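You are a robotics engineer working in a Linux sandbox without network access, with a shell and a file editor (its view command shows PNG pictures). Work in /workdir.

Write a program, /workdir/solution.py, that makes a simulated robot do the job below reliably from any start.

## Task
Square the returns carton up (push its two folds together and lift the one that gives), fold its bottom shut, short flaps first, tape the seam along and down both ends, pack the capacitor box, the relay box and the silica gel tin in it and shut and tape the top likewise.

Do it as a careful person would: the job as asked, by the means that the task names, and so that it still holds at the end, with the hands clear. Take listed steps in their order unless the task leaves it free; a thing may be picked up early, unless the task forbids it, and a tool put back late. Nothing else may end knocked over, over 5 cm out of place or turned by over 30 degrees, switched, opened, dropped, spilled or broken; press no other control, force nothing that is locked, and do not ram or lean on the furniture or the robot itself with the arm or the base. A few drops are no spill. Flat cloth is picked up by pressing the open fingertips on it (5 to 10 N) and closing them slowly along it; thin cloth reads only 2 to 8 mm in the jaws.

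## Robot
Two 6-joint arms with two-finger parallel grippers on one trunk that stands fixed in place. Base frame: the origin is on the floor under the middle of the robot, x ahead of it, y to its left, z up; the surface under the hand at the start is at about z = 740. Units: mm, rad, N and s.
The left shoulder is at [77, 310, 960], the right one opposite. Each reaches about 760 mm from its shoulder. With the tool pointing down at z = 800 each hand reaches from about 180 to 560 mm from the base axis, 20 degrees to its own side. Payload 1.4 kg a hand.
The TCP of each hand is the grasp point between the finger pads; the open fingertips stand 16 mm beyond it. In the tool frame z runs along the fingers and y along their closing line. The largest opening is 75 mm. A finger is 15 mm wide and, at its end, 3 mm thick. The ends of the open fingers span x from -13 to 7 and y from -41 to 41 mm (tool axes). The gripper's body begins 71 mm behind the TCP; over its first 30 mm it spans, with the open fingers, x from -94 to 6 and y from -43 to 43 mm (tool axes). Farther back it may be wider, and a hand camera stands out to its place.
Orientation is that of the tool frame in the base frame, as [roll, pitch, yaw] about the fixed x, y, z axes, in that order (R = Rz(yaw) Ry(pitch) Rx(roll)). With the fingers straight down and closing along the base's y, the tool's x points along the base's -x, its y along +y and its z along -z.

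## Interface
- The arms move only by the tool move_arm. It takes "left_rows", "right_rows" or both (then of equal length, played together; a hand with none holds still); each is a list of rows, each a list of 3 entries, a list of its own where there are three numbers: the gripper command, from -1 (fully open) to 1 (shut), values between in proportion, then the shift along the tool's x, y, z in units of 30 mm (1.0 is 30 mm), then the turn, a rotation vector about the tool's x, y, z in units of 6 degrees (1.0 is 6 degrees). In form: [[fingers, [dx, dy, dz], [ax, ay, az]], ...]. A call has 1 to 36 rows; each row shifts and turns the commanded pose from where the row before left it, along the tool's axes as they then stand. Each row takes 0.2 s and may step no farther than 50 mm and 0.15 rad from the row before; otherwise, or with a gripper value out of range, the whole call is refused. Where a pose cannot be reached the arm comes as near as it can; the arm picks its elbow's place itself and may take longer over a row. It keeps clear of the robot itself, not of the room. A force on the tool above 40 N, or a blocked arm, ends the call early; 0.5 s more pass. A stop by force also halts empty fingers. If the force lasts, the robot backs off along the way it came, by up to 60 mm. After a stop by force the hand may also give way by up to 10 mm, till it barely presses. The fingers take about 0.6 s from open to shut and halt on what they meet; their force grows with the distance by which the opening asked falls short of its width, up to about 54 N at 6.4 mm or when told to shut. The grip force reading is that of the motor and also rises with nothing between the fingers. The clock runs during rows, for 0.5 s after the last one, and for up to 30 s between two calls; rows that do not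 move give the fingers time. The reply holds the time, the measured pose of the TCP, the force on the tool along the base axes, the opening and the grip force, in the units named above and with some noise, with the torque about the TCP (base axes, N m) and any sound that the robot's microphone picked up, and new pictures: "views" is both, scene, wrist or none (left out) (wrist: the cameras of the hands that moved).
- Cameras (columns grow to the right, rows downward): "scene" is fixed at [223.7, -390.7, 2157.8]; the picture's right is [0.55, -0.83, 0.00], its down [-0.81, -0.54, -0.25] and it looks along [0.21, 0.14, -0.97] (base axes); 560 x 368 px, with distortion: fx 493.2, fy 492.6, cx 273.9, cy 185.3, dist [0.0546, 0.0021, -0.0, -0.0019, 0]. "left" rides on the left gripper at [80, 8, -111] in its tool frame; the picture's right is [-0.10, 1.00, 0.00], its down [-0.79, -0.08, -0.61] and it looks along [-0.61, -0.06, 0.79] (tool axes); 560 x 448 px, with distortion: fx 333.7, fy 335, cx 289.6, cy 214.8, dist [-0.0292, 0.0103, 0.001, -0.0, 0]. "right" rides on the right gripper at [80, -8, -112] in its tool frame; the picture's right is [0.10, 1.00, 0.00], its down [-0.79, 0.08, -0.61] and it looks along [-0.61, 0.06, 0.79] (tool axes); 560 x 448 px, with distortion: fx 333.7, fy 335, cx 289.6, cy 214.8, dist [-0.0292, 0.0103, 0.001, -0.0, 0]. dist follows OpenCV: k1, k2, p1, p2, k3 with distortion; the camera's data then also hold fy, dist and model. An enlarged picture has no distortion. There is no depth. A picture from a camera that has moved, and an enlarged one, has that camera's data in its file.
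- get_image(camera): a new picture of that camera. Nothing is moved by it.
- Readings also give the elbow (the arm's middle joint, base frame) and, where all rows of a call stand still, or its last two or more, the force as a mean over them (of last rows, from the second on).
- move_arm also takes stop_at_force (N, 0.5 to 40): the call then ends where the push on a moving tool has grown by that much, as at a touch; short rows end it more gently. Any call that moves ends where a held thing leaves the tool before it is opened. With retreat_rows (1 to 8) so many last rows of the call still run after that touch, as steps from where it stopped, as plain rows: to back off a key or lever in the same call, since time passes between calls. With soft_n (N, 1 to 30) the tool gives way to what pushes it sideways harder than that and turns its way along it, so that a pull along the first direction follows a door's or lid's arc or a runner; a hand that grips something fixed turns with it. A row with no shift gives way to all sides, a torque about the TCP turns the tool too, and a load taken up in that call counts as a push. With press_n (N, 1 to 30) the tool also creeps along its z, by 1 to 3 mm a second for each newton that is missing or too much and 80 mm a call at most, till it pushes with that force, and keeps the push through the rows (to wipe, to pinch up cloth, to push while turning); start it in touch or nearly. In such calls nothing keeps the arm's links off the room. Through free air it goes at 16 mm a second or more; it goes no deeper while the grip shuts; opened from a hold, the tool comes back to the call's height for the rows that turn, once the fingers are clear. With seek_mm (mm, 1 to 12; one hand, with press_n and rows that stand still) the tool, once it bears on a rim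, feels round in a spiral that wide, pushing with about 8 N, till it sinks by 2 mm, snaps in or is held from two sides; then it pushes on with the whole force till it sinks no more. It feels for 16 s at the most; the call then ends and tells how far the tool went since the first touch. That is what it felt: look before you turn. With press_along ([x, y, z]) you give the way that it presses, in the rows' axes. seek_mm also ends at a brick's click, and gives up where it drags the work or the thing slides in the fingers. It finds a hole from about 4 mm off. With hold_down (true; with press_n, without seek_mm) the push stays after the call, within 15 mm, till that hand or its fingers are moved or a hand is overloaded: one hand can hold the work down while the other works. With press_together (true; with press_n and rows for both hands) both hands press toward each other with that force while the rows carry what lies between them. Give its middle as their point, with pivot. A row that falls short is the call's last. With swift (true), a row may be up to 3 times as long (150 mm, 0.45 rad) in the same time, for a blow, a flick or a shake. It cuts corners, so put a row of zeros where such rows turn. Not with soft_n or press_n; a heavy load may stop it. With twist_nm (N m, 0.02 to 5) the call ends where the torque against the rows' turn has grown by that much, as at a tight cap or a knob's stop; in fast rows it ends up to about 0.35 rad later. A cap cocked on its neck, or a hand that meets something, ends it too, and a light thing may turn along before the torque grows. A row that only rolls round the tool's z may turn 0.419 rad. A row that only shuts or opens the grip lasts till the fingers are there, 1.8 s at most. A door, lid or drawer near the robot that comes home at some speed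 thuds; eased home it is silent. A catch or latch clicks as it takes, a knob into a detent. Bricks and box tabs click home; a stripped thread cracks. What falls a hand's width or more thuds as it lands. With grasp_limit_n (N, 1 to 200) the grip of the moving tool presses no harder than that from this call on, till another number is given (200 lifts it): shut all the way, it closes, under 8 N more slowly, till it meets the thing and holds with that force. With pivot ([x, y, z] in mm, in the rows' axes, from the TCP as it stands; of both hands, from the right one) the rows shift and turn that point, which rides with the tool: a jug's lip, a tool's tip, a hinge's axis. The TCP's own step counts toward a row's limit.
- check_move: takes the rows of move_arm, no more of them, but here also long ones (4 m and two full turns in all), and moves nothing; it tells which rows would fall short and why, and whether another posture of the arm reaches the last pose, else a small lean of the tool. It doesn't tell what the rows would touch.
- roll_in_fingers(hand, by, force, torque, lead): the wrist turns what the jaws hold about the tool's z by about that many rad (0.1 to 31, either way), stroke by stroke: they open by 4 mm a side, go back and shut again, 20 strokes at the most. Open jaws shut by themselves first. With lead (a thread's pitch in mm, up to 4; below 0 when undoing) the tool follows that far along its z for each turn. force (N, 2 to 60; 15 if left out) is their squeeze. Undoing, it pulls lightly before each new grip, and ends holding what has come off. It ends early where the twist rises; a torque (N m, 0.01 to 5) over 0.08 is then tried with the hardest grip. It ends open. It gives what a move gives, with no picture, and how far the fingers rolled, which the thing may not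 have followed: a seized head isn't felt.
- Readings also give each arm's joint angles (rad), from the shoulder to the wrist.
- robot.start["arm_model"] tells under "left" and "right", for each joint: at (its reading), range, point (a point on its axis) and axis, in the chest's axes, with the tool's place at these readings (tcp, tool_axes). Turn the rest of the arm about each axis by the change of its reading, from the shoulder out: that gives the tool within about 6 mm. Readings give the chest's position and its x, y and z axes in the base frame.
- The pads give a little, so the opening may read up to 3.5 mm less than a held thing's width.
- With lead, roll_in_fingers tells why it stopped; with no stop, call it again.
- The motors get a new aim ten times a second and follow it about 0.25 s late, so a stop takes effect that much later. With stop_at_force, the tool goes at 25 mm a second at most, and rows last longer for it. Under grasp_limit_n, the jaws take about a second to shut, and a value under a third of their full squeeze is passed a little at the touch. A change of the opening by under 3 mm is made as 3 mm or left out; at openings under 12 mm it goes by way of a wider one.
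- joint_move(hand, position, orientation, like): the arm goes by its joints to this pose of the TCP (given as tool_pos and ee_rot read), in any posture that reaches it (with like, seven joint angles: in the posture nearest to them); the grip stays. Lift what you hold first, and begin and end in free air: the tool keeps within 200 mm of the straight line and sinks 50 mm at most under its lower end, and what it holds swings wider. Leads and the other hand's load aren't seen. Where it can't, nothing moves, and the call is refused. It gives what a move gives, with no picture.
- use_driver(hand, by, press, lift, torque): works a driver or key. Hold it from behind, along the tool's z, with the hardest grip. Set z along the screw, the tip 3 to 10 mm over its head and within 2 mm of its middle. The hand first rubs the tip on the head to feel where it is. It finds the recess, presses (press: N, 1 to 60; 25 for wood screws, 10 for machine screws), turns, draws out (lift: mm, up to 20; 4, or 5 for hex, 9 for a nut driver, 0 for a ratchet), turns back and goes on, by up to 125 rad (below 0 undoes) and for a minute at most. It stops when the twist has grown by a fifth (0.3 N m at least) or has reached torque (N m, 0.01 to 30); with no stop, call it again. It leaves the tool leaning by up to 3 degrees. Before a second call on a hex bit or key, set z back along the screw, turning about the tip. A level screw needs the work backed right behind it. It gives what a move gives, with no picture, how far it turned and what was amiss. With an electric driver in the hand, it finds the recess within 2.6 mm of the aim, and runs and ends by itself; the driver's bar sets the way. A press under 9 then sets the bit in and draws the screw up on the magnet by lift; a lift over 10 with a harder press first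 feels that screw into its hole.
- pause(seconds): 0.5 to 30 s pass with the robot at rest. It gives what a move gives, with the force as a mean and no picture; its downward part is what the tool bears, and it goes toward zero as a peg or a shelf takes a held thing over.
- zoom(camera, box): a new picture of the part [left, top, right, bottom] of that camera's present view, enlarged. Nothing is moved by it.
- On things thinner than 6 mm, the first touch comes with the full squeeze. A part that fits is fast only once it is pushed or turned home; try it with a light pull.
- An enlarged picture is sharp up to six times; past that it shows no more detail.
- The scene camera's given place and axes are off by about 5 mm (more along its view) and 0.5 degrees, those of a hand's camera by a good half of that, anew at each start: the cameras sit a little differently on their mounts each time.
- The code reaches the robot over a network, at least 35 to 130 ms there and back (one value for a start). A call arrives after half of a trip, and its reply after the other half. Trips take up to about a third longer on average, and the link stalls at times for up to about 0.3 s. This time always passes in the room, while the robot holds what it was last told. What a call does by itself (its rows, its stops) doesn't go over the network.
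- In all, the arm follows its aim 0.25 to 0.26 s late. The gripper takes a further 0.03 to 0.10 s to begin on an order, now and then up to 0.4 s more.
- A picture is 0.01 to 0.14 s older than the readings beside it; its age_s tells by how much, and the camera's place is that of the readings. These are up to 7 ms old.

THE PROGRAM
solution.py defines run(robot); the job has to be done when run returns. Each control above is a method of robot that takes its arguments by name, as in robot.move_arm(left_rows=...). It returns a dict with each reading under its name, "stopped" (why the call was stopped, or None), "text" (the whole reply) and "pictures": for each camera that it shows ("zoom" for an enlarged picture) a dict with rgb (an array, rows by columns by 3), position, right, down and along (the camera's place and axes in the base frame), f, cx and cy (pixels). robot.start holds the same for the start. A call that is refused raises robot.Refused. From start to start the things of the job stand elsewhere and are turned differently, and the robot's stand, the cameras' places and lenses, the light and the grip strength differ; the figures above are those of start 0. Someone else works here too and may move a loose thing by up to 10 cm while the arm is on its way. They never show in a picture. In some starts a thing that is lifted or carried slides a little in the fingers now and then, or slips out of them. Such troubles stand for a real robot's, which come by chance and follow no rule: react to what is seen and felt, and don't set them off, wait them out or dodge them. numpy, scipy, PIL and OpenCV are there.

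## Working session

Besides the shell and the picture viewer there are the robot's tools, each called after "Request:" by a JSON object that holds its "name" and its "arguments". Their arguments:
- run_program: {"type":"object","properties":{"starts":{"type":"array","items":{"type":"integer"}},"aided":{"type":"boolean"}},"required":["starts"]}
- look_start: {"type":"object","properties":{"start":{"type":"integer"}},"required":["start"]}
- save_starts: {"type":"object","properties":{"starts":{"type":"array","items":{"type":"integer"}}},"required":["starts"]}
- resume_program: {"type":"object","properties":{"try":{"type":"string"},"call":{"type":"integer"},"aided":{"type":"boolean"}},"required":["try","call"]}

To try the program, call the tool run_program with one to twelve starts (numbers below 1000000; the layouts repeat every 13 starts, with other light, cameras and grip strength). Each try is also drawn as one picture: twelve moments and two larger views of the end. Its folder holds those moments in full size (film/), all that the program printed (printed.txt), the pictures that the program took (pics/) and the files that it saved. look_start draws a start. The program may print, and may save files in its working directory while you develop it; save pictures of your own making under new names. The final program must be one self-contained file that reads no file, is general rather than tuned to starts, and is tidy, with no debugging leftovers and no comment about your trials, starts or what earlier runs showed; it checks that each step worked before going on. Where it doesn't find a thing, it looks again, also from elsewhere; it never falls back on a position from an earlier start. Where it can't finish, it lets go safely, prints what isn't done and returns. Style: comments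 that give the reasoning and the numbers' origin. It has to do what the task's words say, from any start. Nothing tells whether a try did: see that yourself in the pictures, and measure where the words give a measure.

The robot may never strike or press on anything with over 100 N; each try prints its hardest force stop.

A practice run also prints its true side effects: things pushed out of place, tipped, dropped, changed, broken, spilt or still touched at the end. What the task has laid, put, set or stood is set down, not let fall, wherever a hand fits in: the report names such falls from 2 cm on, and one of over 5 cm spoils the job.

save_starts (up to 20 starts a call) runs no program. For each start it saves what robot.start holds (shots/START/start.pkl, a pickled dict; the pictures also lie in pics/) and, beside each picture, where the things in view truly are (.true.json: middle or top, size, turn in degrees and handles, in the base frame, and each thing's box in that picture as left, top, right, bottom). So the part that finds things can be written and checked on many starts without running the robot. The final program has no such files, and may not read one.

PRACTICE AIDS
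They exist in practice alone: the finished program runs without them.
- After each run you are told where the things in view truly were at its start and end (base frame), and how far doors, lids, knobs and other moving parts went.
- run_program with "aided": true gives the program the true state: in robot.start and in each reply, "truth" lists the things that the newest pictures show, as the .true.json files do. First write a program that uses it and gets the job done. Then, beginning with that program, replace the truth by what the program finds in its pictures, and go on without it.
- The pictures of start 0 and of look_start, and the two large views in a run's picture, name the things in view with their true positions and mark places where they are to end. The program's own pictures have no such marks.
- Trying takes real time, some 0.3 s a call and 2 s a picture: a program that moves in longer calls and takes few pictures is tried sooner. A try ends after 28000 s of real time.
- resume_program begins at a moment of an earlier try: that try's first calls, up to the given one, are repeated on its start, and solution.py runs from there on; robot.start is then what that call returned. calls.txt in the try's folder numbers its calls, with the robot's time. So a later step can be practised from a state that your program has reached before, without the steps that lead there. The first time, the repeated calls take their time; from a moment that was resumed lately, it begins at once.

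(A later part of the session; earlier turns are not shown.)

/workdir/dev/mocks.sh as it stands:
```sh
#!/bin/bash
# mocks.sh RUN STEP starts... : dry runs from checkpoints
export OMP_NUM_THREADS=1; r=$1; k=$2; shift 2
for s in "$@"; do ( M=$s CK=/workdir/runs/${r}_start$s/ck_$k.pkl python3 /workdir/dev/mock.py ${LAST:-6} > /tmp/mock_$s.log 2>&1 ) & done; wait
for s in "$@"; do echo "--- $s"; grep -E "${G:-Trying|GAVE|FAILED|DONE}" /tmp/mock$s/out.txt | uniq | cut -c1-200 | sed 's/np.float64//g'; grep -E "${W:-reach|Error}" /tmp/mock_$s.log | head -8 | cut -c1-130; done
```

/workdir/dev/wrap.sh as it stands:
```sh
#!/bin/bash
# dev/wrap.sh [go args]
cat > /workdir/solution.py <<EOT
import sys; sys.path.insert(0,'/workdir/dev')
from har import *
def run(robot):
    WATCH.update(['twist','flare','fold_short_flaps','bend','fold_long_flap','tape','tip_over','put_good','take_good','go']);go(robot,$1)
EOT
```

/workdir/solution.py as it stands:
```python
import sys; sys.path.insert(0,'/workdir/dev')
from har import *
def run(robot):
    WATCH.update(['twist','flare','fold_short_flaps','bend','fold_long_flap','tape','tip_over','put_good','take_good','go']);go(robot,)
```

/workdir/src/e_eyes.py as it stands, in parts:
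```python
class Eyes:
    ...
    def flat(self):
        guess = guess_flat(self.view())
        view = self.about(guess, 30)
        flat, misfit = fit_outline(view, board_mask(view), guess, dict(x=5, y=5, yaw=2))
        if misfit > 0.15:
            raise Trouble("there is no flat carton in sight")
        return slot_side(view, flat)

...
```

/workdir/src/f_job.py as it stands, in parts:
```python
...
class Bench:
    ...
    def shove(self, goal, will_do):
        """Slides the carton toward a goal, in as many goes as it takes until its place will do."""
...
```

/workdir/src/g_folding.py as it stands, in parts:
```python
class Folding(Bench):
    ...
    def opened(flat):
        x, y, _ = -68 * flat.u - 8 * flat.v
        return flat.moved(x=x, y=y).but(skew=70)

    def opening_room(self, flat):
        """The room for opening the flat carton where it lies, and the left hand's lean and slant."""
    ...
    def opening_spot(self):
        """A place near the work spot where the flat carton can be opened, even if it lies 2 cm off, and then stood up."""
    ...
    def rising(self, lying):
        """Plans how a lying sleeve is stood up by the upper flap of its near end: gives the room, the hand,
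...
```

```bash
cd /workdir; cat src/j_job.py; cat src/g_folding.py
```

```text
class Job(Folding, Taping, Packing):
    """The steps of the job, and what is done when one of them fails."""

    def steps(self):
        def shut(end):
            return [("fold the %s's short flaps" % end, self.fold_short_flaps),
                    ("fold the %s's far flap" % end, lambda: self.fold_long_flap(FAR)),
                    ("fold the %s's near flap" % end, lambda: self.fold_long_flap(NEAR)),
                    ("tape the %s" % end, self.tape)]

        return [("find the things", self.survey), ("open the carton", self.square_up), ("stand it up", self.stand_up),
                ("square it up", self.true_up), *shut("bottom"), ("turn it over", self.turn_over),
                *[("pack the " + name, lambda name=name: self.pack(name)) for name in Good.SIZES],
                *shut("top"), ("put the tape gun back", self.return_gun)]

    def back_off(self, hand):
        """Takes a hand straight away from whatever it is near, by the way that frees it best."""
        arms = self.arms
        p, R = arms.pose(hand)
        ways = [length * way for length in (0, 60, 120, 200) for way in (Z, -R[:, 2], unit(Z - R[:, 2]))]

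        def worth(by):
            q, spare = inverse(hand, *stack((p + t * by, R) for t in (0.25, 0.5, 0.75, 1)))
            gaps = arm_gaps(hand, arms.balls(hand, q), self.boxes()).min(-1)
            return min(gaps[-1], 25) + min(gaps.min(), 0) + 1000 * min(spare.min() - 0.02, 0) - 0.02 * np.linalg.norm(by)

        arms.move({hand: (p, R)}, step=10)
        arms.move({hand: (p + max(ways, key=worth), R)}, step=10, stop_at_force=15)

    def let_go(self):
        """Frees both hands. What they carry is set down where it was picked up."""
        arms = self.arms
        for hand in HANDS:
            if hand in self.held and arms.width(hand) < 10:
                del self.held[hand]
                arms.load[hand] = NOTHING
        for hand in sorted(HANDS, key=lambda hand: hand not in self.held):
            if hand not in self.held and arms.grip[hand] > 0 and arms.width(hand) > 1:
                arms.fingers({hand: max(0.6 - arms.width(hand) / 37.5, -1)})
            self.back_off(hand)
        for hand, (thing, hold) in list(self.held.items()):
            arms.travel({hand: thing.pose(hold, 40)}, self.boxes(), step=25)
            if isinstance(thing, Gun):
                self.put_gun(thing, hold)
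            else:
                self.put_good(hand, thing, hold, [thing.pose(hold, 70)])

    def recover(self):
        """Finds out anew where the carton and the gun are."""
        carton = self.carton
        if carton.flaps == carton.under == OPEN and carton.skew > 35:
            self.look(carton.but(pitch=0), carton.but(pitch=90), carton.but(pitch=0, skew=2), skew=8)
        elif carton.skew > 35 and SHUT not in (carton.flaps, carton.under):
            self.look(skew=5)
        else:
            self.look()
        self.find_gun()

    def attempt(self, name, step):
        for self.trial in range(5):
            try:
                if self.trial and self.gun:
                    self.let_go()
                    self.recover()
                step()
                return True
            except (Trouble, self.arms.robot.Refused) as trouble:
                print("Trying to %s: %s." % (name, trouble))
        return False

    def stand_back(self):
        if self.gun:
            self.let_go()
            self.eyes.make_way(self.carton.outline(), self.boxes())


def run(robot):
    job = Job(robot)
    steps = job.steps()
    undone = [name for name, _ in itertools.dropwhile(lambda step: job.attempt(*step), steps)]
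    job.attempt("stand back", job.stand_back)
    print("Not done: %s." % ", ".join(undone) if undone else "The carton is packed and taped.")


class Folding(Bench):
    """Squares the carton up, folds its flaps and turns it over."""

    def square_up(self):
        if self.carton.skew < 35:
            self.shove(self.opening_spot(), lambda flat: self.opening_room(flat)[0] > 7 and self.rising(self.opened(flat))[0] > 2)
            flat = self.carton
            self.lift_fold(min(24 + 2 * self.trial, 29))
            self.look(flat, skew=8)
        self.expect(self.carton.skew >= 35, "the carton's fold did not give")

    @staticmethod
    def opened(flat):
        x, y, _ = -68 * flat.u - 8 * flat.v
        return flat.moved(x=x, y=y).but(skew=70)

    def opening_room(self, flat):
        """The room for opening the flat carton where it lies, and the left hand's lean and slant."""
        arms, others = self.arms, self.others()
        landings = np.array([flat.at(u, 0, 0) for u in (-235, -215, 215, 235)])
        bare = min(self.gap(landings).min() - 8, self.gap(flat.rim() - 15 * flat.u).min() + 14)
        if bare < 5 or abs(flat.yaw - 5) > 27:
            return min(bare, 0), None
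        right = arms.least_room("right", [tip("right", down(flat.yaw, lean, side), flat.at(u, 0, height)) for u, height, lean, side in (
            (230, 10, 10, -10), (140, 20, 10, -10), (110, 140, 24, -15), (-50, 145, 32, -15))], others, 1)
        ways = list(itertools.product((5, 15, 25, 35), (-33, -42)))
        poses = [stack(tip("left", down(flat.yaw, lean, min(side, slant)), flat.at(u, 0, 8)) for lean, side in ways)
                 for u, slant in ((-245, 0), (-200, 0), (-228, -48))]
        # In an arm that is nearly stretched, the joints' friction reads as a large force and stops the push.
        rooms = np.min([arms.room("left", *pose, others, 1) for pose in poses] + [100 * inverse("left", *poses[1])[1] - 14], 0)
        best = np.argmax(np.minimum(rooms, 16))
        return min(bare, right, rooms[best]), ways[best]

    def opening_spot(self):
        """A place near the work spot where the flat carton can be opened, even if it lies 2 cm off, and then stood up."""
        spots = []
        for yaw in (2, 12, 20, -8):
            flats = [self.carton.but(x=x, y=y, yaw=yaw) for y in range(-420, -119, 20)
                     for x in np.arange(max(360, self.table.near + 70), 501, 20)]
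            rooms = np.float32([min(self.opening_room(flat)[0], 14) for flat in flats]).reshape(16, -1)
            scores = (rooms + cv2.erode(rooms, np.ones((3, 3)))).ravel()
            scores -= [0.03 * np.linalg.norm(self.opened(flat).middle[:2] - FOLD_SPOTS[0, :2]) for flat in flats]
            for i in np.argsort(-scores)[:6]:
                spots.append((scores[i] + min(self.rising(self.opened(flats[i]).moved(x=-12, y=-12))[0], 6), flats[i]))
            score, spot = max(spots, key=lambda spot: spot[0])
            if score > 30:
                break
        return spot

    def lift_fold(self, hardest):
        """The left fingertip stands against the left fold. The right one pushes the other fold toward
        it and lifts. The walls buckle under some 20 N, and that fold swings up on its 170 mm wall."""
        arms, flat, u = self.arms, self.carton, self.carton.u
        ajar = flat.skew > 11  # after a go that was broken off; it then needs no hard push
        start, pad, push = flat.skew if ajar else 2.0, vec(-3, 5, 6), hardest
        left = flat.at(-141 - 85 * np.cos(start * DEG), 0, 1)
        right = flat.at(310 - 85 * np.cos(start * DEG), 0, 0)  # where that fold would lie if it were flat
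        lean, side = self.opening_room(flat)[1]

        def poses(angle, force=None, inward=0.0, out=0.0, up=0.0):
            if force is None:  # the toggle's push falls off quickly as the wall rises
                force = np.interp(angle, (6.5, 9.2, 9.9, 10.5, 12, 15, 20, 30, 45, 75), (13, 16, *push * vec(1, 0.85, 0.7, 0.55, 0.4), 8, 5.5, 3))
            fold = (inward + 170 * (1 - np.cos(angle * DEG))) * -u + (4 + 168 * np.sin(angle * DEG)) * Z
            # The right finger overhangs a little: it then bears on the upper wall, which buckles soonest.
            R = down(flat.yaw, np.interp(angle, (10, 90), (10, 32)), np.interp(angle, (10, 60), (-10, -15)))
            held = down(flat.yaw, lean, np.interp(angle, (60, 105), (side, -48)))
            return {"left": tip("left", held, left - out * u + up * Z, 0.85 * force * u - max(3.5, 0.3 * force) * (up == 0) * Z),
                    "right": place("right", R, pad, right + fold + out * u + up * Z, -force * unit(410 * u + fold))}

        def swing(angles, step=12):
            """Along its finger the left arm is so stiff that a few millimetres make 30 N, and the tip's
            reading drifts by that much as load and slant change. So its aim follows that reading."""
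            finger = arms.pose("left")[1][:, 2]
            left[:] += finger * (finger @ (arms.point("left") - left))
            return arms.move(*[poses(max(angle, start)) for angle in angles], step=step)

        def buckle():
            """How soft the arms are depends on their posture, so the push is raised until it reads right."""
            nonlocal push
            for _ in range(4):
                if not swing((9.9, 9.9), 3):
                    return False
                short = hardest - u @ (arms.force("right") - arms.force("left")) / 2
                if short < 1 or push > 37 or before - span() > 25:
                    break
                push += min(1.2 * short, 5)
            return True

        def span():
            return np.linalg.norm(arms.point("right", pad) - arms.point("left"))

        arms.travel(poses(2, 0, up=22), self.boxes(), dict(left=1, right=1))
        self.expect(self.still_there(), "the carton has been moved")
        left[2] += arms.land("left", TABLE_Z) - TABLE_Z
        right[2] += arms.land("right", TABLE_Z) - TABLE_Z
        # The slanted left finger would dig into the mat if it slid, so the carton is pushed up to it.
        arms.move(poses(start, 0), poses(start, 3, 20), poses(start, 5, 38), poses(start, 5 if ajar else 11, 38), step=5, settle=3)
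        gave, before = ajar or self.both_bear(dict(left=u, right=-u), 7.5), span()
        left[:] = arms.point("left")
        right += u * ((arms.point("right", pad) - right) @ u + 170 * (1 - np.cos(start * DEG)))
        # The folds of a carton that has not opened stay as far apart; at 40 degrees they are 23 mm closer.
        gave = (gave and (ajar or swing((6.5, 9.2), 3) and buckle())
                and swing((*np.arange(10.5, 21, 1.5), *range(22, 41, 3))) and (ajar or 11 < before - span() < 45))
        # A crease springs back by a good third of its bend, so the walls are taken well beyond square.
        if (gave or MOCK) and all(swing(range(angle, angle + 13, 3)) for angle in range(46, 107, 15)):
            arms.wait(8)
            for angle in (113, 93):
                swing(range(angle, angle - 20, -4), 10)
            arms.move({"left": arms.shifted("left", -20 * u + 25 * Z), "right": arms.shifted("right", 70 * u + 10 * Z)}, step=10)
            self.carton = self.opened(flat)
        else:
            # The fingertips draw back level at first, or the left one would lift its fold.
            for out, up in ((20, 2), (25, 40)):
                arms.move({h: (p - (out + 20 * (h == "right")) * SIDE[h] * u + up * Z, R) for h in HANDS for p, R in [arms.pose(h)]}, step=6)

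    def take_flaps(self, grips):
        """Pinches flaps of the working end ({hand: arguments of Carton.pinch})."""
        arms = self.arms
        arms.travel({h: self.carton.pinch(*grip, back=60) for h, grip in grips.items()},
                    self.boxes(), dict.fromkeys(grips, -0.5))
        self.expect(self.still_there(), "the carton has been moved")
        self.expect(arms.move({h: self.carton.pinch(*grip) for h, grip in grips.items()}, step=12), "a finger met a flap's edge")
        arms.fingers(dict.fromkeys(grips, 1), 4, grasp_limit_n=45)
        self.mind_flaps(grips)

    def mind_flaps(self, hands):
        self.expect(all(1 < self.arms.width(hand) < 8 for hand in hands), "a flap is not in the jaws")

    def read_flaps(self, *sides):
        view = self.look(skew=4)
        for side in sides:
            self.carton = self.carton.bent(side, flap_angle(view, self.carton, side))

    def leave_flaps(self, carton, grips):
        self.mind_flaps(grips)
        self.arms.grip.update(dict.fromkeys(grips, 0.2))
        for back in (0, 65):
            self.arms.move({h: carton.pinch(*grip, back=back) for h, grip in grips.items()}, step=15, settle=2)

    def pinch_rooms(self, hand, grips, stages):
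        """The room for each of some grips on one flap, the least over stages (carton, back)."""
        side = grips[0][0]
        return np.min([self.arms.room(hand, *stack(c.pinch(*grip, back=back) for grip in grips), self.others() + c.boxes(side),
                                      0, pinched=[c.flap_box(side)]) for c, back in stages], 0)

    def twist(self, farthest):
        """Takes the open sleeve by both short flaps and draws them past each other, to bend its creases
        beyond square. On the way it is carried to the work spot, just clear of the table."""
        arms, now = self.arms, self.carton
        square = self.free_spot(now.but(skew=90))
        twisted = self.free_spot(now.but(skew=farthest), FOLD_SPOTS + vec(0, 0, 0.3 * (90 - farthest)), 4)
        there, back = now.way_to(twisted, 6), twisted.way_to(square, 5)
        stages = [(now, 60), *((c, 0) for c in there + back), (square, 65)]
        grips = {}
        # A flap may be bent outward by up to 24 degrees, which eases the wrist, and it still springs back.
        for hand, side in (("left", LEFT), ("right", RIGHT)):
            options = list(itertools.product([side], (0, -25, 25, 45), range(-60, 46, 15), (1, -1), (0, -12, -24)))
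            rooms = self.pinch_rooms(hand, options, stages)
            if rooms.max() < -2:
                self.bring(FOLD_SPOTS)
                raise Trouble("the short flaps were out of reach")
            grips[hand] = options[np.argmax(np.minimum(rooms, 12) - np.abs(options) @ vec(0, 0.03, 0.03, 0, 0.2))]
            print("   grip", grips[hand], rooms.max())

        def poses(carton, up=5.0):
            return {h: (p + up * Z, R) for h in HANDS for p, R in [carton.pinch(*grips[h])]}

        self.take_flaps(grips)
        arms.move(*map(poses, there), step=12, swing=0.07)
        arms.wait(1 if farthest == 90 else 15)
        arms.move(*map(poses, back), poses(square, 0), step=12, swing=0.07)
        self.carton = square
        self.leave_flaps(square, grips)
        self.look(now, skew=8)

    def true_up(self):
        """The creases spring back by some 35 degrees. A sleeve that is left askew by over 15 degrees
        collapses when its flaps are pushed. A shove would shear it, so it is also shifted by its flaps."""
        askew = 90 - self.carton.skew
        if abs(askew) > 9 + 2 * self.trial:
            self.twist(90 + np.sign(askew) * (38 + 3 * self.trial) + askew / 4)
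        elif not self.stands_at(self.carton, FOLD_SPOTS):
            self.twist(90)
        self.expect(abs(self.carton.skew - 90) < 9 + 2 * self.trial, "the carton does not stay square")
< truncated lines 271-282 >
...e]
            # The flap bends a little on the way, which spares the wrist a third of the turn.
            way.append(c.moved(x=x, y=y).bent(FAR, np.interp(pitch, (0, 12, 75, 87), (-15, -5, 7, 19))))
        grips = list(itertools.product([FAR], range(-75, 76, 25), range(-60, 61, 15), (1, -1)))
        rooms = np.array([np.minimum(self.pinch_rooms(hand, [(*grip, -15) for grip in grips], [(lying, 60), (lying, 0)]),
                                     self.pinch_rooms(hand, grips, [(c, 0) for c in way[2::2]] + [(way[-1], 65)])) for hand in HANDS])
        # Held in the middle and straight on, the carton is least inclined to twist. After a failure, other grips get a chance.
        worth = np.minimum(2 * rooms, 11 + rooms / 2).clip(max=22) - np.abs(grips) @ vec(0, 0.07, 0.08, 0)
        hand, grip = np.unravel_index(np.argmax(worth + 2 * self.trial * self.arms.random.random(worth.shape)), worth.shape)
        return rooms[hand, grip], HANDS[hand], grips[grip], way

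    def stand_up(self):
        if self.carton.pitch > 45:
            return
        self.square_up()
        self.shove(self.free_spot(self.carton, FOLD_SPOTS + 25 * X), lambda lying: self.rising(lying)[0] > -2)
        lying = self.carton
        room, hand, grip, way = self.rising(lying)
        print("   grip", hand, grip, room)
        self.eyes.make_way(np.array([c.outline() for c in way]), self.boxes(), [OTHER[hand]])
        self.take_flaps({hand: (*grip, -15)})
        # Carried a little high, the lower edge slides without catching on the mat.
        poses = [c.pinch(*grip) for c in (*way[1:], way[-1])]
        self.arms.move(*[{hand: (p + up * Z, R)} for (p, R), up in zip(poses, (3, 8, 12, 12, 12, 12, 10, 6, 0))], step=15)
        self.carton = way[-1].but(pitch=90, flaps=OPEN)
        self.leave_flaps(way[-1], {hand: grip})
        self.look(lying, skew=8)
        self.expect(self.carton.pitch > 45, "the carton did not stand up")

    def place_for_folding(self):
        if self.carton.under == OPEN and not any(self.carton.flaps[1::2]):
            self.true_up()
        else:
            self.bring(FOLD_SPOTS)

    def fingertip_on(self, hand, carton, side, alongs, stages, squarely=6):
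        """Chooses how a fingertip pushes a flap, 65 mm from its hinge and preferably at the first of some
        places along it. Gives the poses for that: by the flap's angle, the tip's distance outside it, its
        lift and its force."""
        def pose(stance, angle, off, up=0.0, force=0.0):
            heading, lean, tilt, along = stance
            hinge, half, out, normal = carton.flap(side, angle)
            return tip(hand, down(carton.yaw + heading, lean, tilt),
                       hinge + 65 * out - off * normal + np.multiply.outer(along, unit(half)) + up * Z, force * normal if force else None)

        options = vec(*itertools.product(range(-120, 106, 15), range(-3, 79, 9), range(-36, 37, 9), alongs))
        rooms = np.min([self.arms.room(hand, *pose(options.T, *stage), self.others() + carton.bent(side, stage[0]).boxes(), 1,
                                       self.arms.balls(OTHER[hand])) for stage in stages], 0)
        # The flat side of a finger holds on the board, whereas its narrow edge slips.
        edgewise, _, square = np.abs(carton.flap(side, stages[1][0])[3] @ pose(options.T, 0, 0)[1]).T
        best = np.argmax(np.minimum(rooms, 12) - 8 * edgewise + squarely * np.minimum(square, 0.9) - 0.1 * np.abs(options[:, 3] - alongs[0]))
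        print("   grip", hand, side, options[best], rooms[best].round(), edgewise[best].round(2), square[best].round(2))
        return functools.partial(pose, options[best])

    def flare(self):
        """Standing the carton up leaves the far flap leaning in, and a few degrees of that block the short
        flaps. The right hand holds the near flap, and the left fingertip pushes the far one out."""
        arms, carton = self.arms, self.carton
        grips = list(itertools.product([NEAR], (0, 25, 50), range(-45, 46, 15), (1, -1), (0, -8)))
        rooms = self.pinch_rooms("right", grips, [(carton, 60), (carton, 0)])
        grip = grips[np.argmax(np.minimum(rooms, 15) - np.abs(grips) @ vec(0, 0.02, 0.03, 0, 0.3))]
        self.eyes.make_way(carton.outline(), self.boxes(), ["left"])
        self.take_flaps({"right": grip})
        p, R = carton.pinch(*grip)
        pose = self.fingertip_on("left", carton, FAR, (40, 55, 25), ((0, -38, 48), (0, -38), (0, -13), (-26, -13)))

        def poses(angle, off, up=0.0, force=0.0):
            return {"left": pose(angle, off, up, -force), "right": place("right", R, 0 * Z, p, -force * carton.v - 2 * Z)}

        arms.travel({"left": pose(0, -38, 48)}, self.boxes(), {"left": 1})
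        self.expect(arms.move(poses(0, -38), poses(0, -3), poses(-13, -3, 0, 4), poses(-26, -3, 0, 6), step=8, settle=8), "a finger met a flap's edge")
        arms.move(poses(-5, -3), poses(0, -38), poses(0, -38, 48), step=12)
        self.leave_flaps(carton, {"right": grip})
        self.carton = carton.bent(FAR, -2)
        self.look(skew=5)

    def fold_short_flaps(self):
        """A fingertip on each short flap pushes it in beyond square, so that it stays nearly shut.
        Pushing off the middle, toward the sharp corners, squares a skewed carton on the way."""
        if self.carton.flaps == OPEN:
            self.place_for_folding()
            self.flare()
        self.place_for_folding()
        arms, carton = self.arms, self.carton
        # Over the goods there is room for 115 degrees: the flap's edge then comes down to 64 mm.
        farthest = 115 if carton.under == SHUT else 125
        aside = np.clip(0.7 * (90 - carton.skew), -19, 19)

        @functools.cache
        def state(angle):
            return carton.but(skew=np.interp(angle, (0, 25), (carton.skew, 90))).bent(LEFT, angle).bent(RIGHT, angle)

        def pose(hand, stance, angle, off=3.0):
            heading, tilt, slant = stance
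            hinge, half, out, normal = state(angle).flap(LEFT if hand == "left" else RIGHT)
            R = turn(carton.v, -SIDE[hand] * slant * DEG) @ turn(carton.u, tilt * DEG) @ down(carton.yaw - heading * SIDE[hand])
            return tip(hand, R, hinge + 66 * out - off * normal + aside * unit(half))

        def stance(hand, headings, slants, stages):
            other_half = box(carton.at(200 * SIDE[hand], 0, 300), (400, 600, 600), carton.frame)
            return vec(*arms.easiest(hand, itertools.product(headings, (10, 20, 0, 30), slants),
                                     lambda stance: [pose(hand, stance, *stage) for stage in stages],
                                     self.others() + state(farthest).boxes() + [other_half], 1, 12))

        # Squeezed from end to end, the sleeve shears unless the fingertips hold on the flaps, as only
        # their flat sides do. From 55 degrees on the flaps brace it, and the hands turn to fit in it.
        first = {h: stance(h, (0, 15), (30, 40, 20), ((0, 45), (0,), (30,), (55,))) for h in HANDS}
        last = {h: stance(h, (60, 75, 90, 45, 105, 30), (20, 10, 30, 40), ((65, 30), (90,), (farthest,))) for h in HANDS}

        def poses(angle, off=3.0, turned=1.0):
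            return {h: pose(h, first[h] + turned * (last[h] - first[h]), angle, off) for h in HANDS}

        print("   grip", first, last, [round(arms.least_room(h, [poses(a, 3, np.interp(a, (55, 95), (0, 1)))[h] for a in range(0, farthest + 1, 5)], self.others() + state(farthest).boxes(), 1)) for h in HANDS])
        arms.travel(poses(0, 45, 0), self.boxes(), dict(left=1, right=1))
        self.expect(self.still_there(), "the carton has been moved")
        way = [poses(angle, turned=np.interp(angle, (55, 95), (0, 1))) for angle in np.linspace(0, farthest, 14)]
        self.expect(arms.move(*way, step=7), "a short flap is blocked")
        arms.wait(20)
        arms.move(*[poses(angle) for angle in np.linspace(farthest, 65, 5)], poses(65, 30), step=12)
        self.carton = state(75)
        self.read_flaps(LEFT, RIGHT)
        self.expect(min(self.carton.flaps[1::2]) > 45, "a short flap stands open")
        self.carton = self.carton.bent(LEFT, 75).bent(RIGHT, 75)

    def fold_long_flap(self, side):
        """The left hand takes a long flap by its corner, with the fingers along it, and bends it in. For the
        first one, the right hand holds the short flaps down meanwhile, or their edges would block it.
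        From 69 degrees on the lower jaw would meet the wall, and a push no longer slides the light carton.
        So the right fingertip takes over and holds the flap flat; let go, it rests at about 50 degrees."""
        if self.trial:
            self.read_flaps(side)
        if self.carton.flaps[side] > 44:
            return
        self.bring(FOLD_SPOTS)
        arms, carton, s = self.arms, self.carton, 1 if side == FAR else -1
        grip, held = (side, 103 * s, -74 * s, -s), carton.bent(LEFT, 88).bent(RIGHT, 88).bent(side, 69)

        def bend(*angles):
            way = [{"left": carton.bent(side, max(angle, carton.flaps[side])).pinch(*grip)} for angle in angles]
            self.expect(arms.move(*way, step=12), "a long flap is blocked")

        def back_of_fingers(heading, height):
            # Leaning by 39 degrees, the fingers' sloping backs lie level across both flaps.
            R = down(carton.yaw + heading, 39, 0, 180)
            return place("right", R, vec(-53, 0, -25), carton.at(0, -38, carton.top() - 6 + height))

        self.take_flaps({"left": grip})
        if side == FAR and carton.flaps[FAR] < 25:
            swept = [carton.bent(FAR, angle).flap_box(FAR) for angle in (0, 16, 32, 48)]
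            heading = arms.easiest("right", range(92, 50, -6), lambda o: [back_of_fingers(o, up) for up in (48, -12)],
                                   self.others() + swept, 1, 15)
            arms.travel({"right": back_of_fingers(heading, 48)}, self.boxes(), {"right": 1})
            arms.move({"right": back_of_fingers(heading, -12)}, step=7)
            bend(*range(0, 49, 8))
            arms.move({"right": back_of_fingers(heading, 45)}, step=10)
        else:
            bend(*range(0, 49, 8))
        bend(55, 62, 69)
        self.carton = held.bent(side, 27)
        pose = self.fingertip_on("right", held, side, (-25 * s, -5 * s), ((69, 40), (69, 13), (90, 13), (90, 13, 60)), 40)
        arms.travel({"right": pose(69, 40)}, self.others() + held.boxes(), {"right": 1})
        # The fingertip has to bear the flap before the jaws leave it, or they would drag the carton along.
        arms.move({"right": pose(69, 3)}, {"right": pose(74, 1, force=6.5)}, step=5, settle=3)
        self.leave_flaps(held.bent(side, 62), {"left": grip})
        arms.move(*[{"right": pose(angle, 1, force=7)} for angle in (80, 86, 92)], step=4, settle=2)
        arms.wait(12)
        p, R = arms.pose("right")
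        arms.move(*[{"right": (p + up * Z + s * out * carton.v, R)} for up, out in ((0, 0), (25, 4), (70, 25))], step=10)
        self.carton = held.bent(side, 52)
        self.read_flaps(side)
        self.expect(self.carton.flaps[side] > 44 - self.trial, "a long flap stands open")

    def tip_over(self):
        """Lifts the carton between two fingertips, which press its end walls toward the open end.
        Its weight swings that end toward the robot and up. Upside down, it is taken off the middle
        of those walls, so as to fall the right way; it then hangs some 30 degrees short of upright.
        It is set on its lowest edge and rolled down flat."""
        arms, before = self.arms, self.carton
        after = self.free_spot(before.but(pitch=90))
        aside = 18 if before.pitch < 0 else 4
        start, end = (c.middle + c.axes @ vec(aside / np.tan(c.skew * DEG), aside, 34) for c in (before, after))
        end, edge = end - 6 * Z, after.at(0, -89, -6)
        rolling = [edge + turn(after.u, back * DEG) @ (end - edge) for back in np.linspace(14 + 1.8 * aside, 0, 5)]
        clear = 12 + np.linalg.norm((before.outline() - start) @ np.c_[before.v, Z], axis=-1).max()
        first, last = (vec(x, y, TABLE_Z + clear) for x, y, _ in (start, rolling[0]))
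        way = [*((first + t * (last - first), t) for t in np.linspace(0, 1, 5)), *((where, 1) for where in rolling)]
        stages = [(start, 0, 24), (start, 0, 0), *((where, t, 0) for where, t in way[::2]), (end, 1, 0), (end, 1, 28)]

        def frame(t):
            return turn(Z, t * (after.yaw - before.yaw) * DEG) @ before.frame

        def pose(hand, stance, where, t, out, force=0.0):
            heading, slant, by, at_last = stance
            R = frame(t) @ turn(X, (at_last + (1 - t) * by) * DEG) @ turn(Y, -SIDE[hand] * slant * DEG) @ down(90 + heading)
            inward = SIDE[hand] * frame(t)[:, 0]
            return tip(hand, R, where - (124 + out) * inward, force * inward if force else None)

        def room(hand, options, where, t, out):
            boxes = self.others() + (before.boxes() if where is start else [box(where, (248, 400, 400), frame(t))])
            return arms.room(hand, *pose(hand, options.T, where, t, out), boxes, 1)

        # The flat side of a finger holds best on the board, and the more the wrists turn along, the less the tips have to slip.
        options = vec(*itertools.product(range(0, 360, 20), (26, 38, 50), (0, 30, 60, 90), range(-30, 46, 15)))
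        headings, slants, turns, _ = options.T
        worth = 0.05 * (np.minimum(turns, 60 - before.pitch) - np.abs(wrap(headings, 180))) - 0.02 * slants
        stances = {h: options[np.argmax(np.min([room(h, options, *stage) for stage in stages], 0).clip(max=12) + worth)] for h in HANDS}
        print("   grip", stances, [min(room(h, stances[h][None], *stage)[0] for stage in stages).round() for h in HANDS])

        def poses(*stage):
            return {h: pose(h, stances[h], *stage) for h in HANDS}

        arms.travel(poses(*stages[0]), self.boxes(), dict(left=1, right=1))
        self.expect(self.still_there(), "the carton has been moved")
        arms.move(poses(start, 0, 4), poses(start, 0, 0, 8), step=6, settle=3)
        self.expect(self.both_bear(dict(left=before.u, right=-before.u), 7), "the fingertips missed the carton")
        arms.move(*[poses(*stage, 0, 8) for stage in way[:5]], step=10, swing=0.07, settle=3)
        arms.move(*[poses(*stage, 0, 8) for stage in way[5:]], step=8, settle=2)
        arms.move(poses(end, 1, 10), poses(*stages[-1]), step=5)
        self.carton = after

    def turn_over(self):
        if self.carton.flaps == SHUT:
            self.carton = self.carton.but(pitch=-90, flaps=OPEN, under=SHUT)
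        for _ in range(4):
            pitch = pitch_of(self.look(), self.carton)
            if pitch != self.carton.pitch:
                self.carton = self.carton.but(pitch=pitch)
                self.look()
            if pitch == 90:
                return
            self.bring(FOLD_SPOTS)
            self.tip_over()
        raise Trouble("the carton did not turn over")
```

```bash
cd /workdir; export OMP_NUM_THREADS=1; python3 - <<'E'
import sys; sys.path.insert(0,'dev'); from sub import *
sub('g_folding.py','''            self.shove(self.opening_spot(), lambda flat: self.opening_room(flat)[0] > 7 and self.rising(self.opened(flat))[0] > 2)
''','''            goal = self.opening_spot()

            def will_do(flat):
                room, slants = self.opening_room(flat)
                return slants and (flat.off(goal) < 18 or room > 7 and self.rising(self.opened(flat))[0] > 2)

            self.shove(goal, will_do)
''')
E
sed -n 186,202p src/g_folding.py; cat dev/har.py; (M=1 timeout 500 python3 dev/mock.py 1 > /tmp/m1.txt 2>&1 &) ; (timeout 500 dev/mocks.sh 090 9 112 106 > /tmp/m2.txt 2>&1); tail -30 /tmp/m2.txt; tail -20 /tmp/m1.txt
```

```text
        collapses when its flaps are pushed. A shove would shear it, so it is also shifted by its flaps."""
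        askew = 90 - self.carton.skew
        if abs(askew) > 9 + 2 * self.trial:
            self.twist(90 + np.sign(askew) * (38 + 3 * self.trial) + askew / 4)
        elif not self.stands_at(self.carton, FOLD_SPOTS):
            self.twist(90)
        self.expect(abs(self.carton.skew - 90) < 9 + 2 * self.trial, "the carton does not stay square")

    def rising(self, lying):
        """Plans how a lying sleeve is stood up by the upper flap of its near end: gives the room, the hand,
        its grip and the way. The far lower edge slides in until the weight is over it, and is then the pivot."""
        upright = self.free_spot(lying.but(pitch=90, skew=max(lying.skew, 70)))
        edge = lying.but(pitch=45).outline()[..., 2].argmin()
        start, end = (c.outline().reshape(-1, 3)[edge] for c in (lying, upright))
        way = []
        for pitch in (0, 12, 24, 36, 48, 58, 68, 78, 87):
            t = min(pitch / 58, 1)
# development harness for the real program: logging, pictures, truth comparison, checkpoints
from dbg import *
import dbg,time,traceback
from lay import layout
class Counter:
    def __init__(s,robot,n=0):s.robot,s.n,s.start=robot,n,robot.start;s.Refused=getattr(robot,'Refused',RuntimeError)
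    def __getattr__(s,k):
        f=getattr(s.robot,k)
        def g(**a):s.n+=1;return f(**a)
        return g
WATCH=set();J=[None];NP=[0];VERB=[1]
def pic(view,name,things=(),marks=()):
    im=view.rgb[:,:,::-1].copy()
    if view.hidden.any():
        m=view.hidden.astype(np.uint8);im[cv2.dilate(m,np.ones((3,3)))>m]=(255,255,0)
    for th in things:
        m=view.drawn(th.outline() if hasattr(th,'outline') else [th.top+th.rim()[0]]);im[cv2.dilate(m,np.ones((3,3)))>m]=(255,0,0)
    for p in marks:cv2.circle(im,np.int32(view.pixels(p)).tolist(),3,(0,0,255),-1)
    NP[0]+=1;f=f'v{NP[0]:03d}_{name}';cv2.imwrite(f+'.jpg',im);pickle.dump(view,open(f+'.pkl','wb'));return f
def desc(c):
    if isinstance(c,Carton):return f'C({c.x:.0f},{c.y:.0f},y{c.yaw:.0f},p{c.pitch:.0f},s{c.skew:.0f})'
    if isinstance(c,Gun):return f'G({c.x:.0f},{c.y:.0f},y{c.yaw:.0f})'
    if isinstance(c,Good):return f'{c.name[:3]}({np.round(c.top).astype(int)},y{c.yaw:.0f})'
    return str(c)
def tstate(tag=''):
    a=J[0].arms
    if MOCK:return
    t=truth(a);o=[]
    for n,x in sorted(t.items()):
        if 'now' in x:
            if abs(x['now'])>=4 and n!='back wall' and not(n=='right wall' and 'left wall' in t):o.append(''.join(w[0] for w in n.replace('back','k').split()).upper()+f"={x['now']:.0f}")
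        elif n=='carton':
            o.append(f"{np.array(x['centre']).astype(int)} y{x['yaw']+90:.0f} t{x['tilt']}")
            th=t['left wall']['now'] if 'left wall' in t else t['right wall']['now'] if 'right wall' in t else 180-t['back wall']['now'] if 'back wall' in t else 90
            u=turn(Z,x['yaw']*DEG)@X;v=np.cross(Z,u);c=vec(*x['centre'])
            if x['tilt']<20:o.append(f"mid={np.round(c+85*np.cos(th*DEG)*u)[:2]}")
            else:
                e=85*np.cos(th*DEG)*u+87*np.sin(th*DEG)*v;e2=85*np.cos(th*DEG)*u-87*np.sin(th*DEG)*v;m=J[0].carton.middle
                o.append(f"mid={np.round(min(c+e,c+e2,key=lambda p:np.linalg.norm((p-m)[:2])))[:2]}")
        elif n in Good.SIZES and (J[0].carton.under==SHUT or tag=='end'):o.append(f"{n[:3]}{np.array(x['centre']).astype(int)}y{x['yaw']:.0f}t{x['tilt']}")
        elif 'tape' in n and 'gun' not in n:o.append(str(x))
        elif 'gun' in n and isinstance(J[0].held.get('right',[0])[0],Gun):o.append(f"gun{np.round((vec(*x['centre'])-J[0].carton.at(0,0,J[0].carton.top()))@J[0].carton.frame)} y{x['yaw']:.0f} t{x['tilt']}")
    if t:print('   T',tag,*o)
    return t
_fit=fit_outline;LAST=[None]
def fit2(view,mask,guess,steps):
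    r=_fit(view,mask,guess,steps)
    if LAST[0] is not view:print('   fit',pic(view,'fit',[r[0]]),desc(r[0]),f'{r[1]:.3f}')
    LAST[0]=view;return r
dbg.fit_outline=fit2
_rim=match_rim
def rim2(view,guess,reach,*a,**k):
    r=_rim(view,guess,reach,*a,**k)
    if reach<200:print('   rim',pic(view,'rim',[r[0]]),desc(r[0]),f'{r[1]:.2f}')
    return r
dbg.match_rim=rim2
def traced(cls,name,after=None):
    f=getattr(cls,name)
    def g(s,*a,**k):
        r=f(s,*a,**k)
        if after:after(s,r,a)
        return r
    setattr(cls,name,g)
if MOCK:
    Eyes.carton=lambda s,g,o,**k:(g[0].but(skew=float(os.environ.get('SK',70))) if g[0].skew==70 else g[0],0.,None);dbg.flap_angle=lambda v,c,s:c.flaps[s];dbg.pitch_of=lambda v,c:c.pitch;dbg.seam_taped=lambda *a:True;dbg.tape_along=lambda *a:[1];_r2=rim2;dbg.match_rim=lambda v,g,reach,*a:(g,1.) if reach==14 else _r2(v,g,reach,*a);traced(Bench,'survey',lambda s,r,a:setattr(Table,'update',lambda *a:None));Bench.still_there=lambda s:True;Eyes.off_seam=lambda s,c,r:(c,0);Job.mind_gun=lambda s:0;Job.mind_flaps=lambda *s:0;Bench.find_gun=lambda s:setattr(s,'gun',s.gun or Gun(496,-468,-12));_f2=fit2;dbg.fit_outline=lambda v,m,g,st:(g,0.) if isinstance(g,Gun) else _f2(v,m,g,st)
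traced(Bench,'look',lambda s,r,a:(print(f'  look t={s.arms.reading["clock"]:.0f}',desc(s.carton)),tstate()))
traced(Bench,'plan_shove',lambda s,r,a:print('  shove',desc(a[0]),'->',desc(r[1][-1]),[(g[0].round(),g[2][:,2].round(1)) for g in r[0].values()]))
dbg.DEBUG=lambda v,*m:pic(v,'tip',marks=m)
dbg.PINCH=PINCH=[30]
def SNAP(j,cam='scene',things=(),marks=(),r=260):
    if MOCK:return
    v=j.eyes.around(j.carton.at(0,0,180),r) if cam=='scene' else j.eyes.from_hand(cam)
    v.hidden[:]=False;print('   snap',pic(v,cam,things,marks));return v
dbg.SNAP=SNAP
def _mv(s,r,a):
    if sys._getframe(2).f_code.co_name=="go":return
    if VERB[0]:one(s,f'  {sys._getframe(2).f_code.co_name}:{sys._getframe(2).f_lineno}'+('' if r in(True,None) else ' STOP'),list(a[0]) if isinstance(a[0],dict) else HANDS)
    if VERB[0]>1 or sys._getframe(2).f_code.co_name in WATCH:tstate()
traced(Arms,'land',lambda s,r,a:print('   land',a[0],round(r)))
for n in('move','fingers'):traced(Arms,n,_mv)
import gt,re;Gun.side=1
def _go(s,r,a):
    o='';A=s.arms
    if not MOCK and 'go' in WATCH:
        t=truth(A);g=[x for n,x in t.items() if 'gun' in n]
        if g and 'carton' in t:o=gt.line(g[0],t['carton'],{n:x['now'] for n,x in t.items() if 'now' in x},*A.pose('right'),s.carton.middle,s.carton.yaw,TAPING.axes,TAPING.at)
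    I=lambda v:str(np.round(v).astype(int).tolist()).replace(' ','')
    print('     @',I(a[-1][:3]),'sh',I(r),'F',I(A.force('right')@s.carton.frame+4.5*Z),'t',I(s.trim),'e',I(s.error),'rip',A.sounds.count('rip'),re.sub(r'\[ +','[',re.sub(' +',' ',o)))
traced(Strip,'go',_go)
def find_ck(st):
    best=None
    for f in glob.glob('/workdir/runs/*/ck_*.idx'):
        v=np.loadtxt(f);d=abs(v[0]-st['clock'])*.3+np.abs(v[1:]-np.r_[st['left_tool_pos'],st['right_tool_pos']]).max()
        if best is None or d<best[0]:best=d,f
    print('ck',best);return best[1][:-3]+'pkl'
def go(robot,verb=1,first=None,last=None,extra=()):
    """runs the job's steps with checkpoints; resumes at the checkpoint named in dev/resume.txt"""
    quiet();VERB[0]=verb;r=Counter(robot);k0=0
    if robot.start['clock']>1 or MOCK and os.environ.get('CK'):
        f=os.environ.get('CK') or find_ck(robot.start)
        job,r.n,k0,NP[0]=pickle.load(open(f,'rb'));JOINT_ERRORS.update(job.__dict__.get('JE',{}));job.arms.robot=r;print('resumed',f,robot.start['clock'],job.arms.reading['clock'])
        for k,v in dict(held={},trial=0,gun_home=None).items():job.__dict__.setdefault(k,v)
        job.arms.__dict__.setdefault('unsure',set());job.table.__dict__.setdefault('near',MAP[job.table.edge,0,0])
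        if MOCK:robot.r=dict(job.arms.reading);Table.update=lambda *a:None
    else:job=Job(r)
    J[0]=job;t0=time.time()
    for i,(name,f) in enumerate(job.steps()):
        if i<(k0 if first is None else first):continue
        if i:
            job.JE=dict(JOINT_ERRORS);job.arms.robot=None;rd=job.arms.reading;job.arms.reading={k:v for k,v in rd.items() if k not in('pictures','truth')}
            pickle.dump((job,r.n,i,NP[0]),open(f'ck_{i}.pkl','wb'));job.arms.robot=r
            np.savetxt(f'ck_{i}.idx',np.r_[rd['clock'],rd['left_tool_pos'],rd['right_tool_pos']])
        if last is not None and i>last:break
        print(f'== {i} {name} call={r.n} t={job.arms.reading["clock"]:.0f} real={time.time()-t0:.0f} cpu={time.process_time():.0f}')
        try:ok=job.attempt(name,f)
        except Exception as e:
            print('FAILED',name,repr(e));traceback.print_exc(file=sys.stdout,limit=-3);ok=False
        if not ok:print('GAVE UP',name);tstate();job.attempt('stand back',job.stand_back);break
    else:job.stand_back();print('DONE')
    print('END t=%.0f'%job.arms.reading['clock']);tstate('end')
--- 112
Trying to tape the top: no clear way for the right arm.
DONE
--- 106
FileNotFoundError: [Errno 2] No such file or directory: '/workdir/runs/090_start106/ck_9.pkl'
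```

```bash
cd /workdir; sleep 200; cat /tmp/m1.txt | tail -20; cat dev/mocks.sh; cat dev/ov.sh; dev/wrap.sh ""
```

```text
WARN hits right -3 ball 5 row 0 of 1   after   slide:213 t=74 | l
WARN hits right -5 ball 5 row 0 of 1   after   slide:213 t=74 | l
WARN hits right -2 ball 5 row 0 of 5   after   slide:222 t=75 | l
WARN reach left 0.0 [-81.7  28.  152.2 -82.5  12.7  75.2]   after    grip left (2, 75,
WARN hits right -3 ball 40 row 6 of 7   after   carry_gun:214 t=32
WARN hits right -3 ball 40 row 0 of 1   after   put_gun:149 t=325 
WARN hits right -5 ball 40 row 6 of 7   after   tape:282 t=414 | l
WARN hits right -5 ball 40 row 0 of 1   after   put_gun:149 t=433 
mock end   back_off:30 STOP t=626 | r [
#!/bin/bash
# mocks.sh RUN STEP starts... : dry runs from checkpoints
export OMP_NUM_THREADS=1; r=$1; k=$2; shift 2
for s in "$@"; do ( M=$s CK=/workdir/runs/${r}_start$s/ck_$k.pkl python3 /workdir/dev/mock.py ${LAST:-6} > /tmp/mock_$s.log 2>&1 ) & done; wait
for s in "$@"; do echo "--- $s"; grep -E "${G:-Trying|GAVE|FAILED|DONE}" /tmp/mock$s/out.txt | uniq | cut -c1-200 | sed 's/np.float64//g'; grep -E "${W:-reach|Error}" /tmp/mock_$s.log | head -8 | cut -c1-130; done
#!/bin/bash
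for d in runs/$1_start*; do echo "--- ${d#runs/} L$(( ${d##*start} % 13 ))"; grep -E '^==|Trying|FAILED|GAVE|DONE' $d/out.txt | awk '/^==/{s=$2;next} {print s": "$0}' | sed 's/Trying to [^:]*: //' | uniq -c | cut -c5-120; done
```

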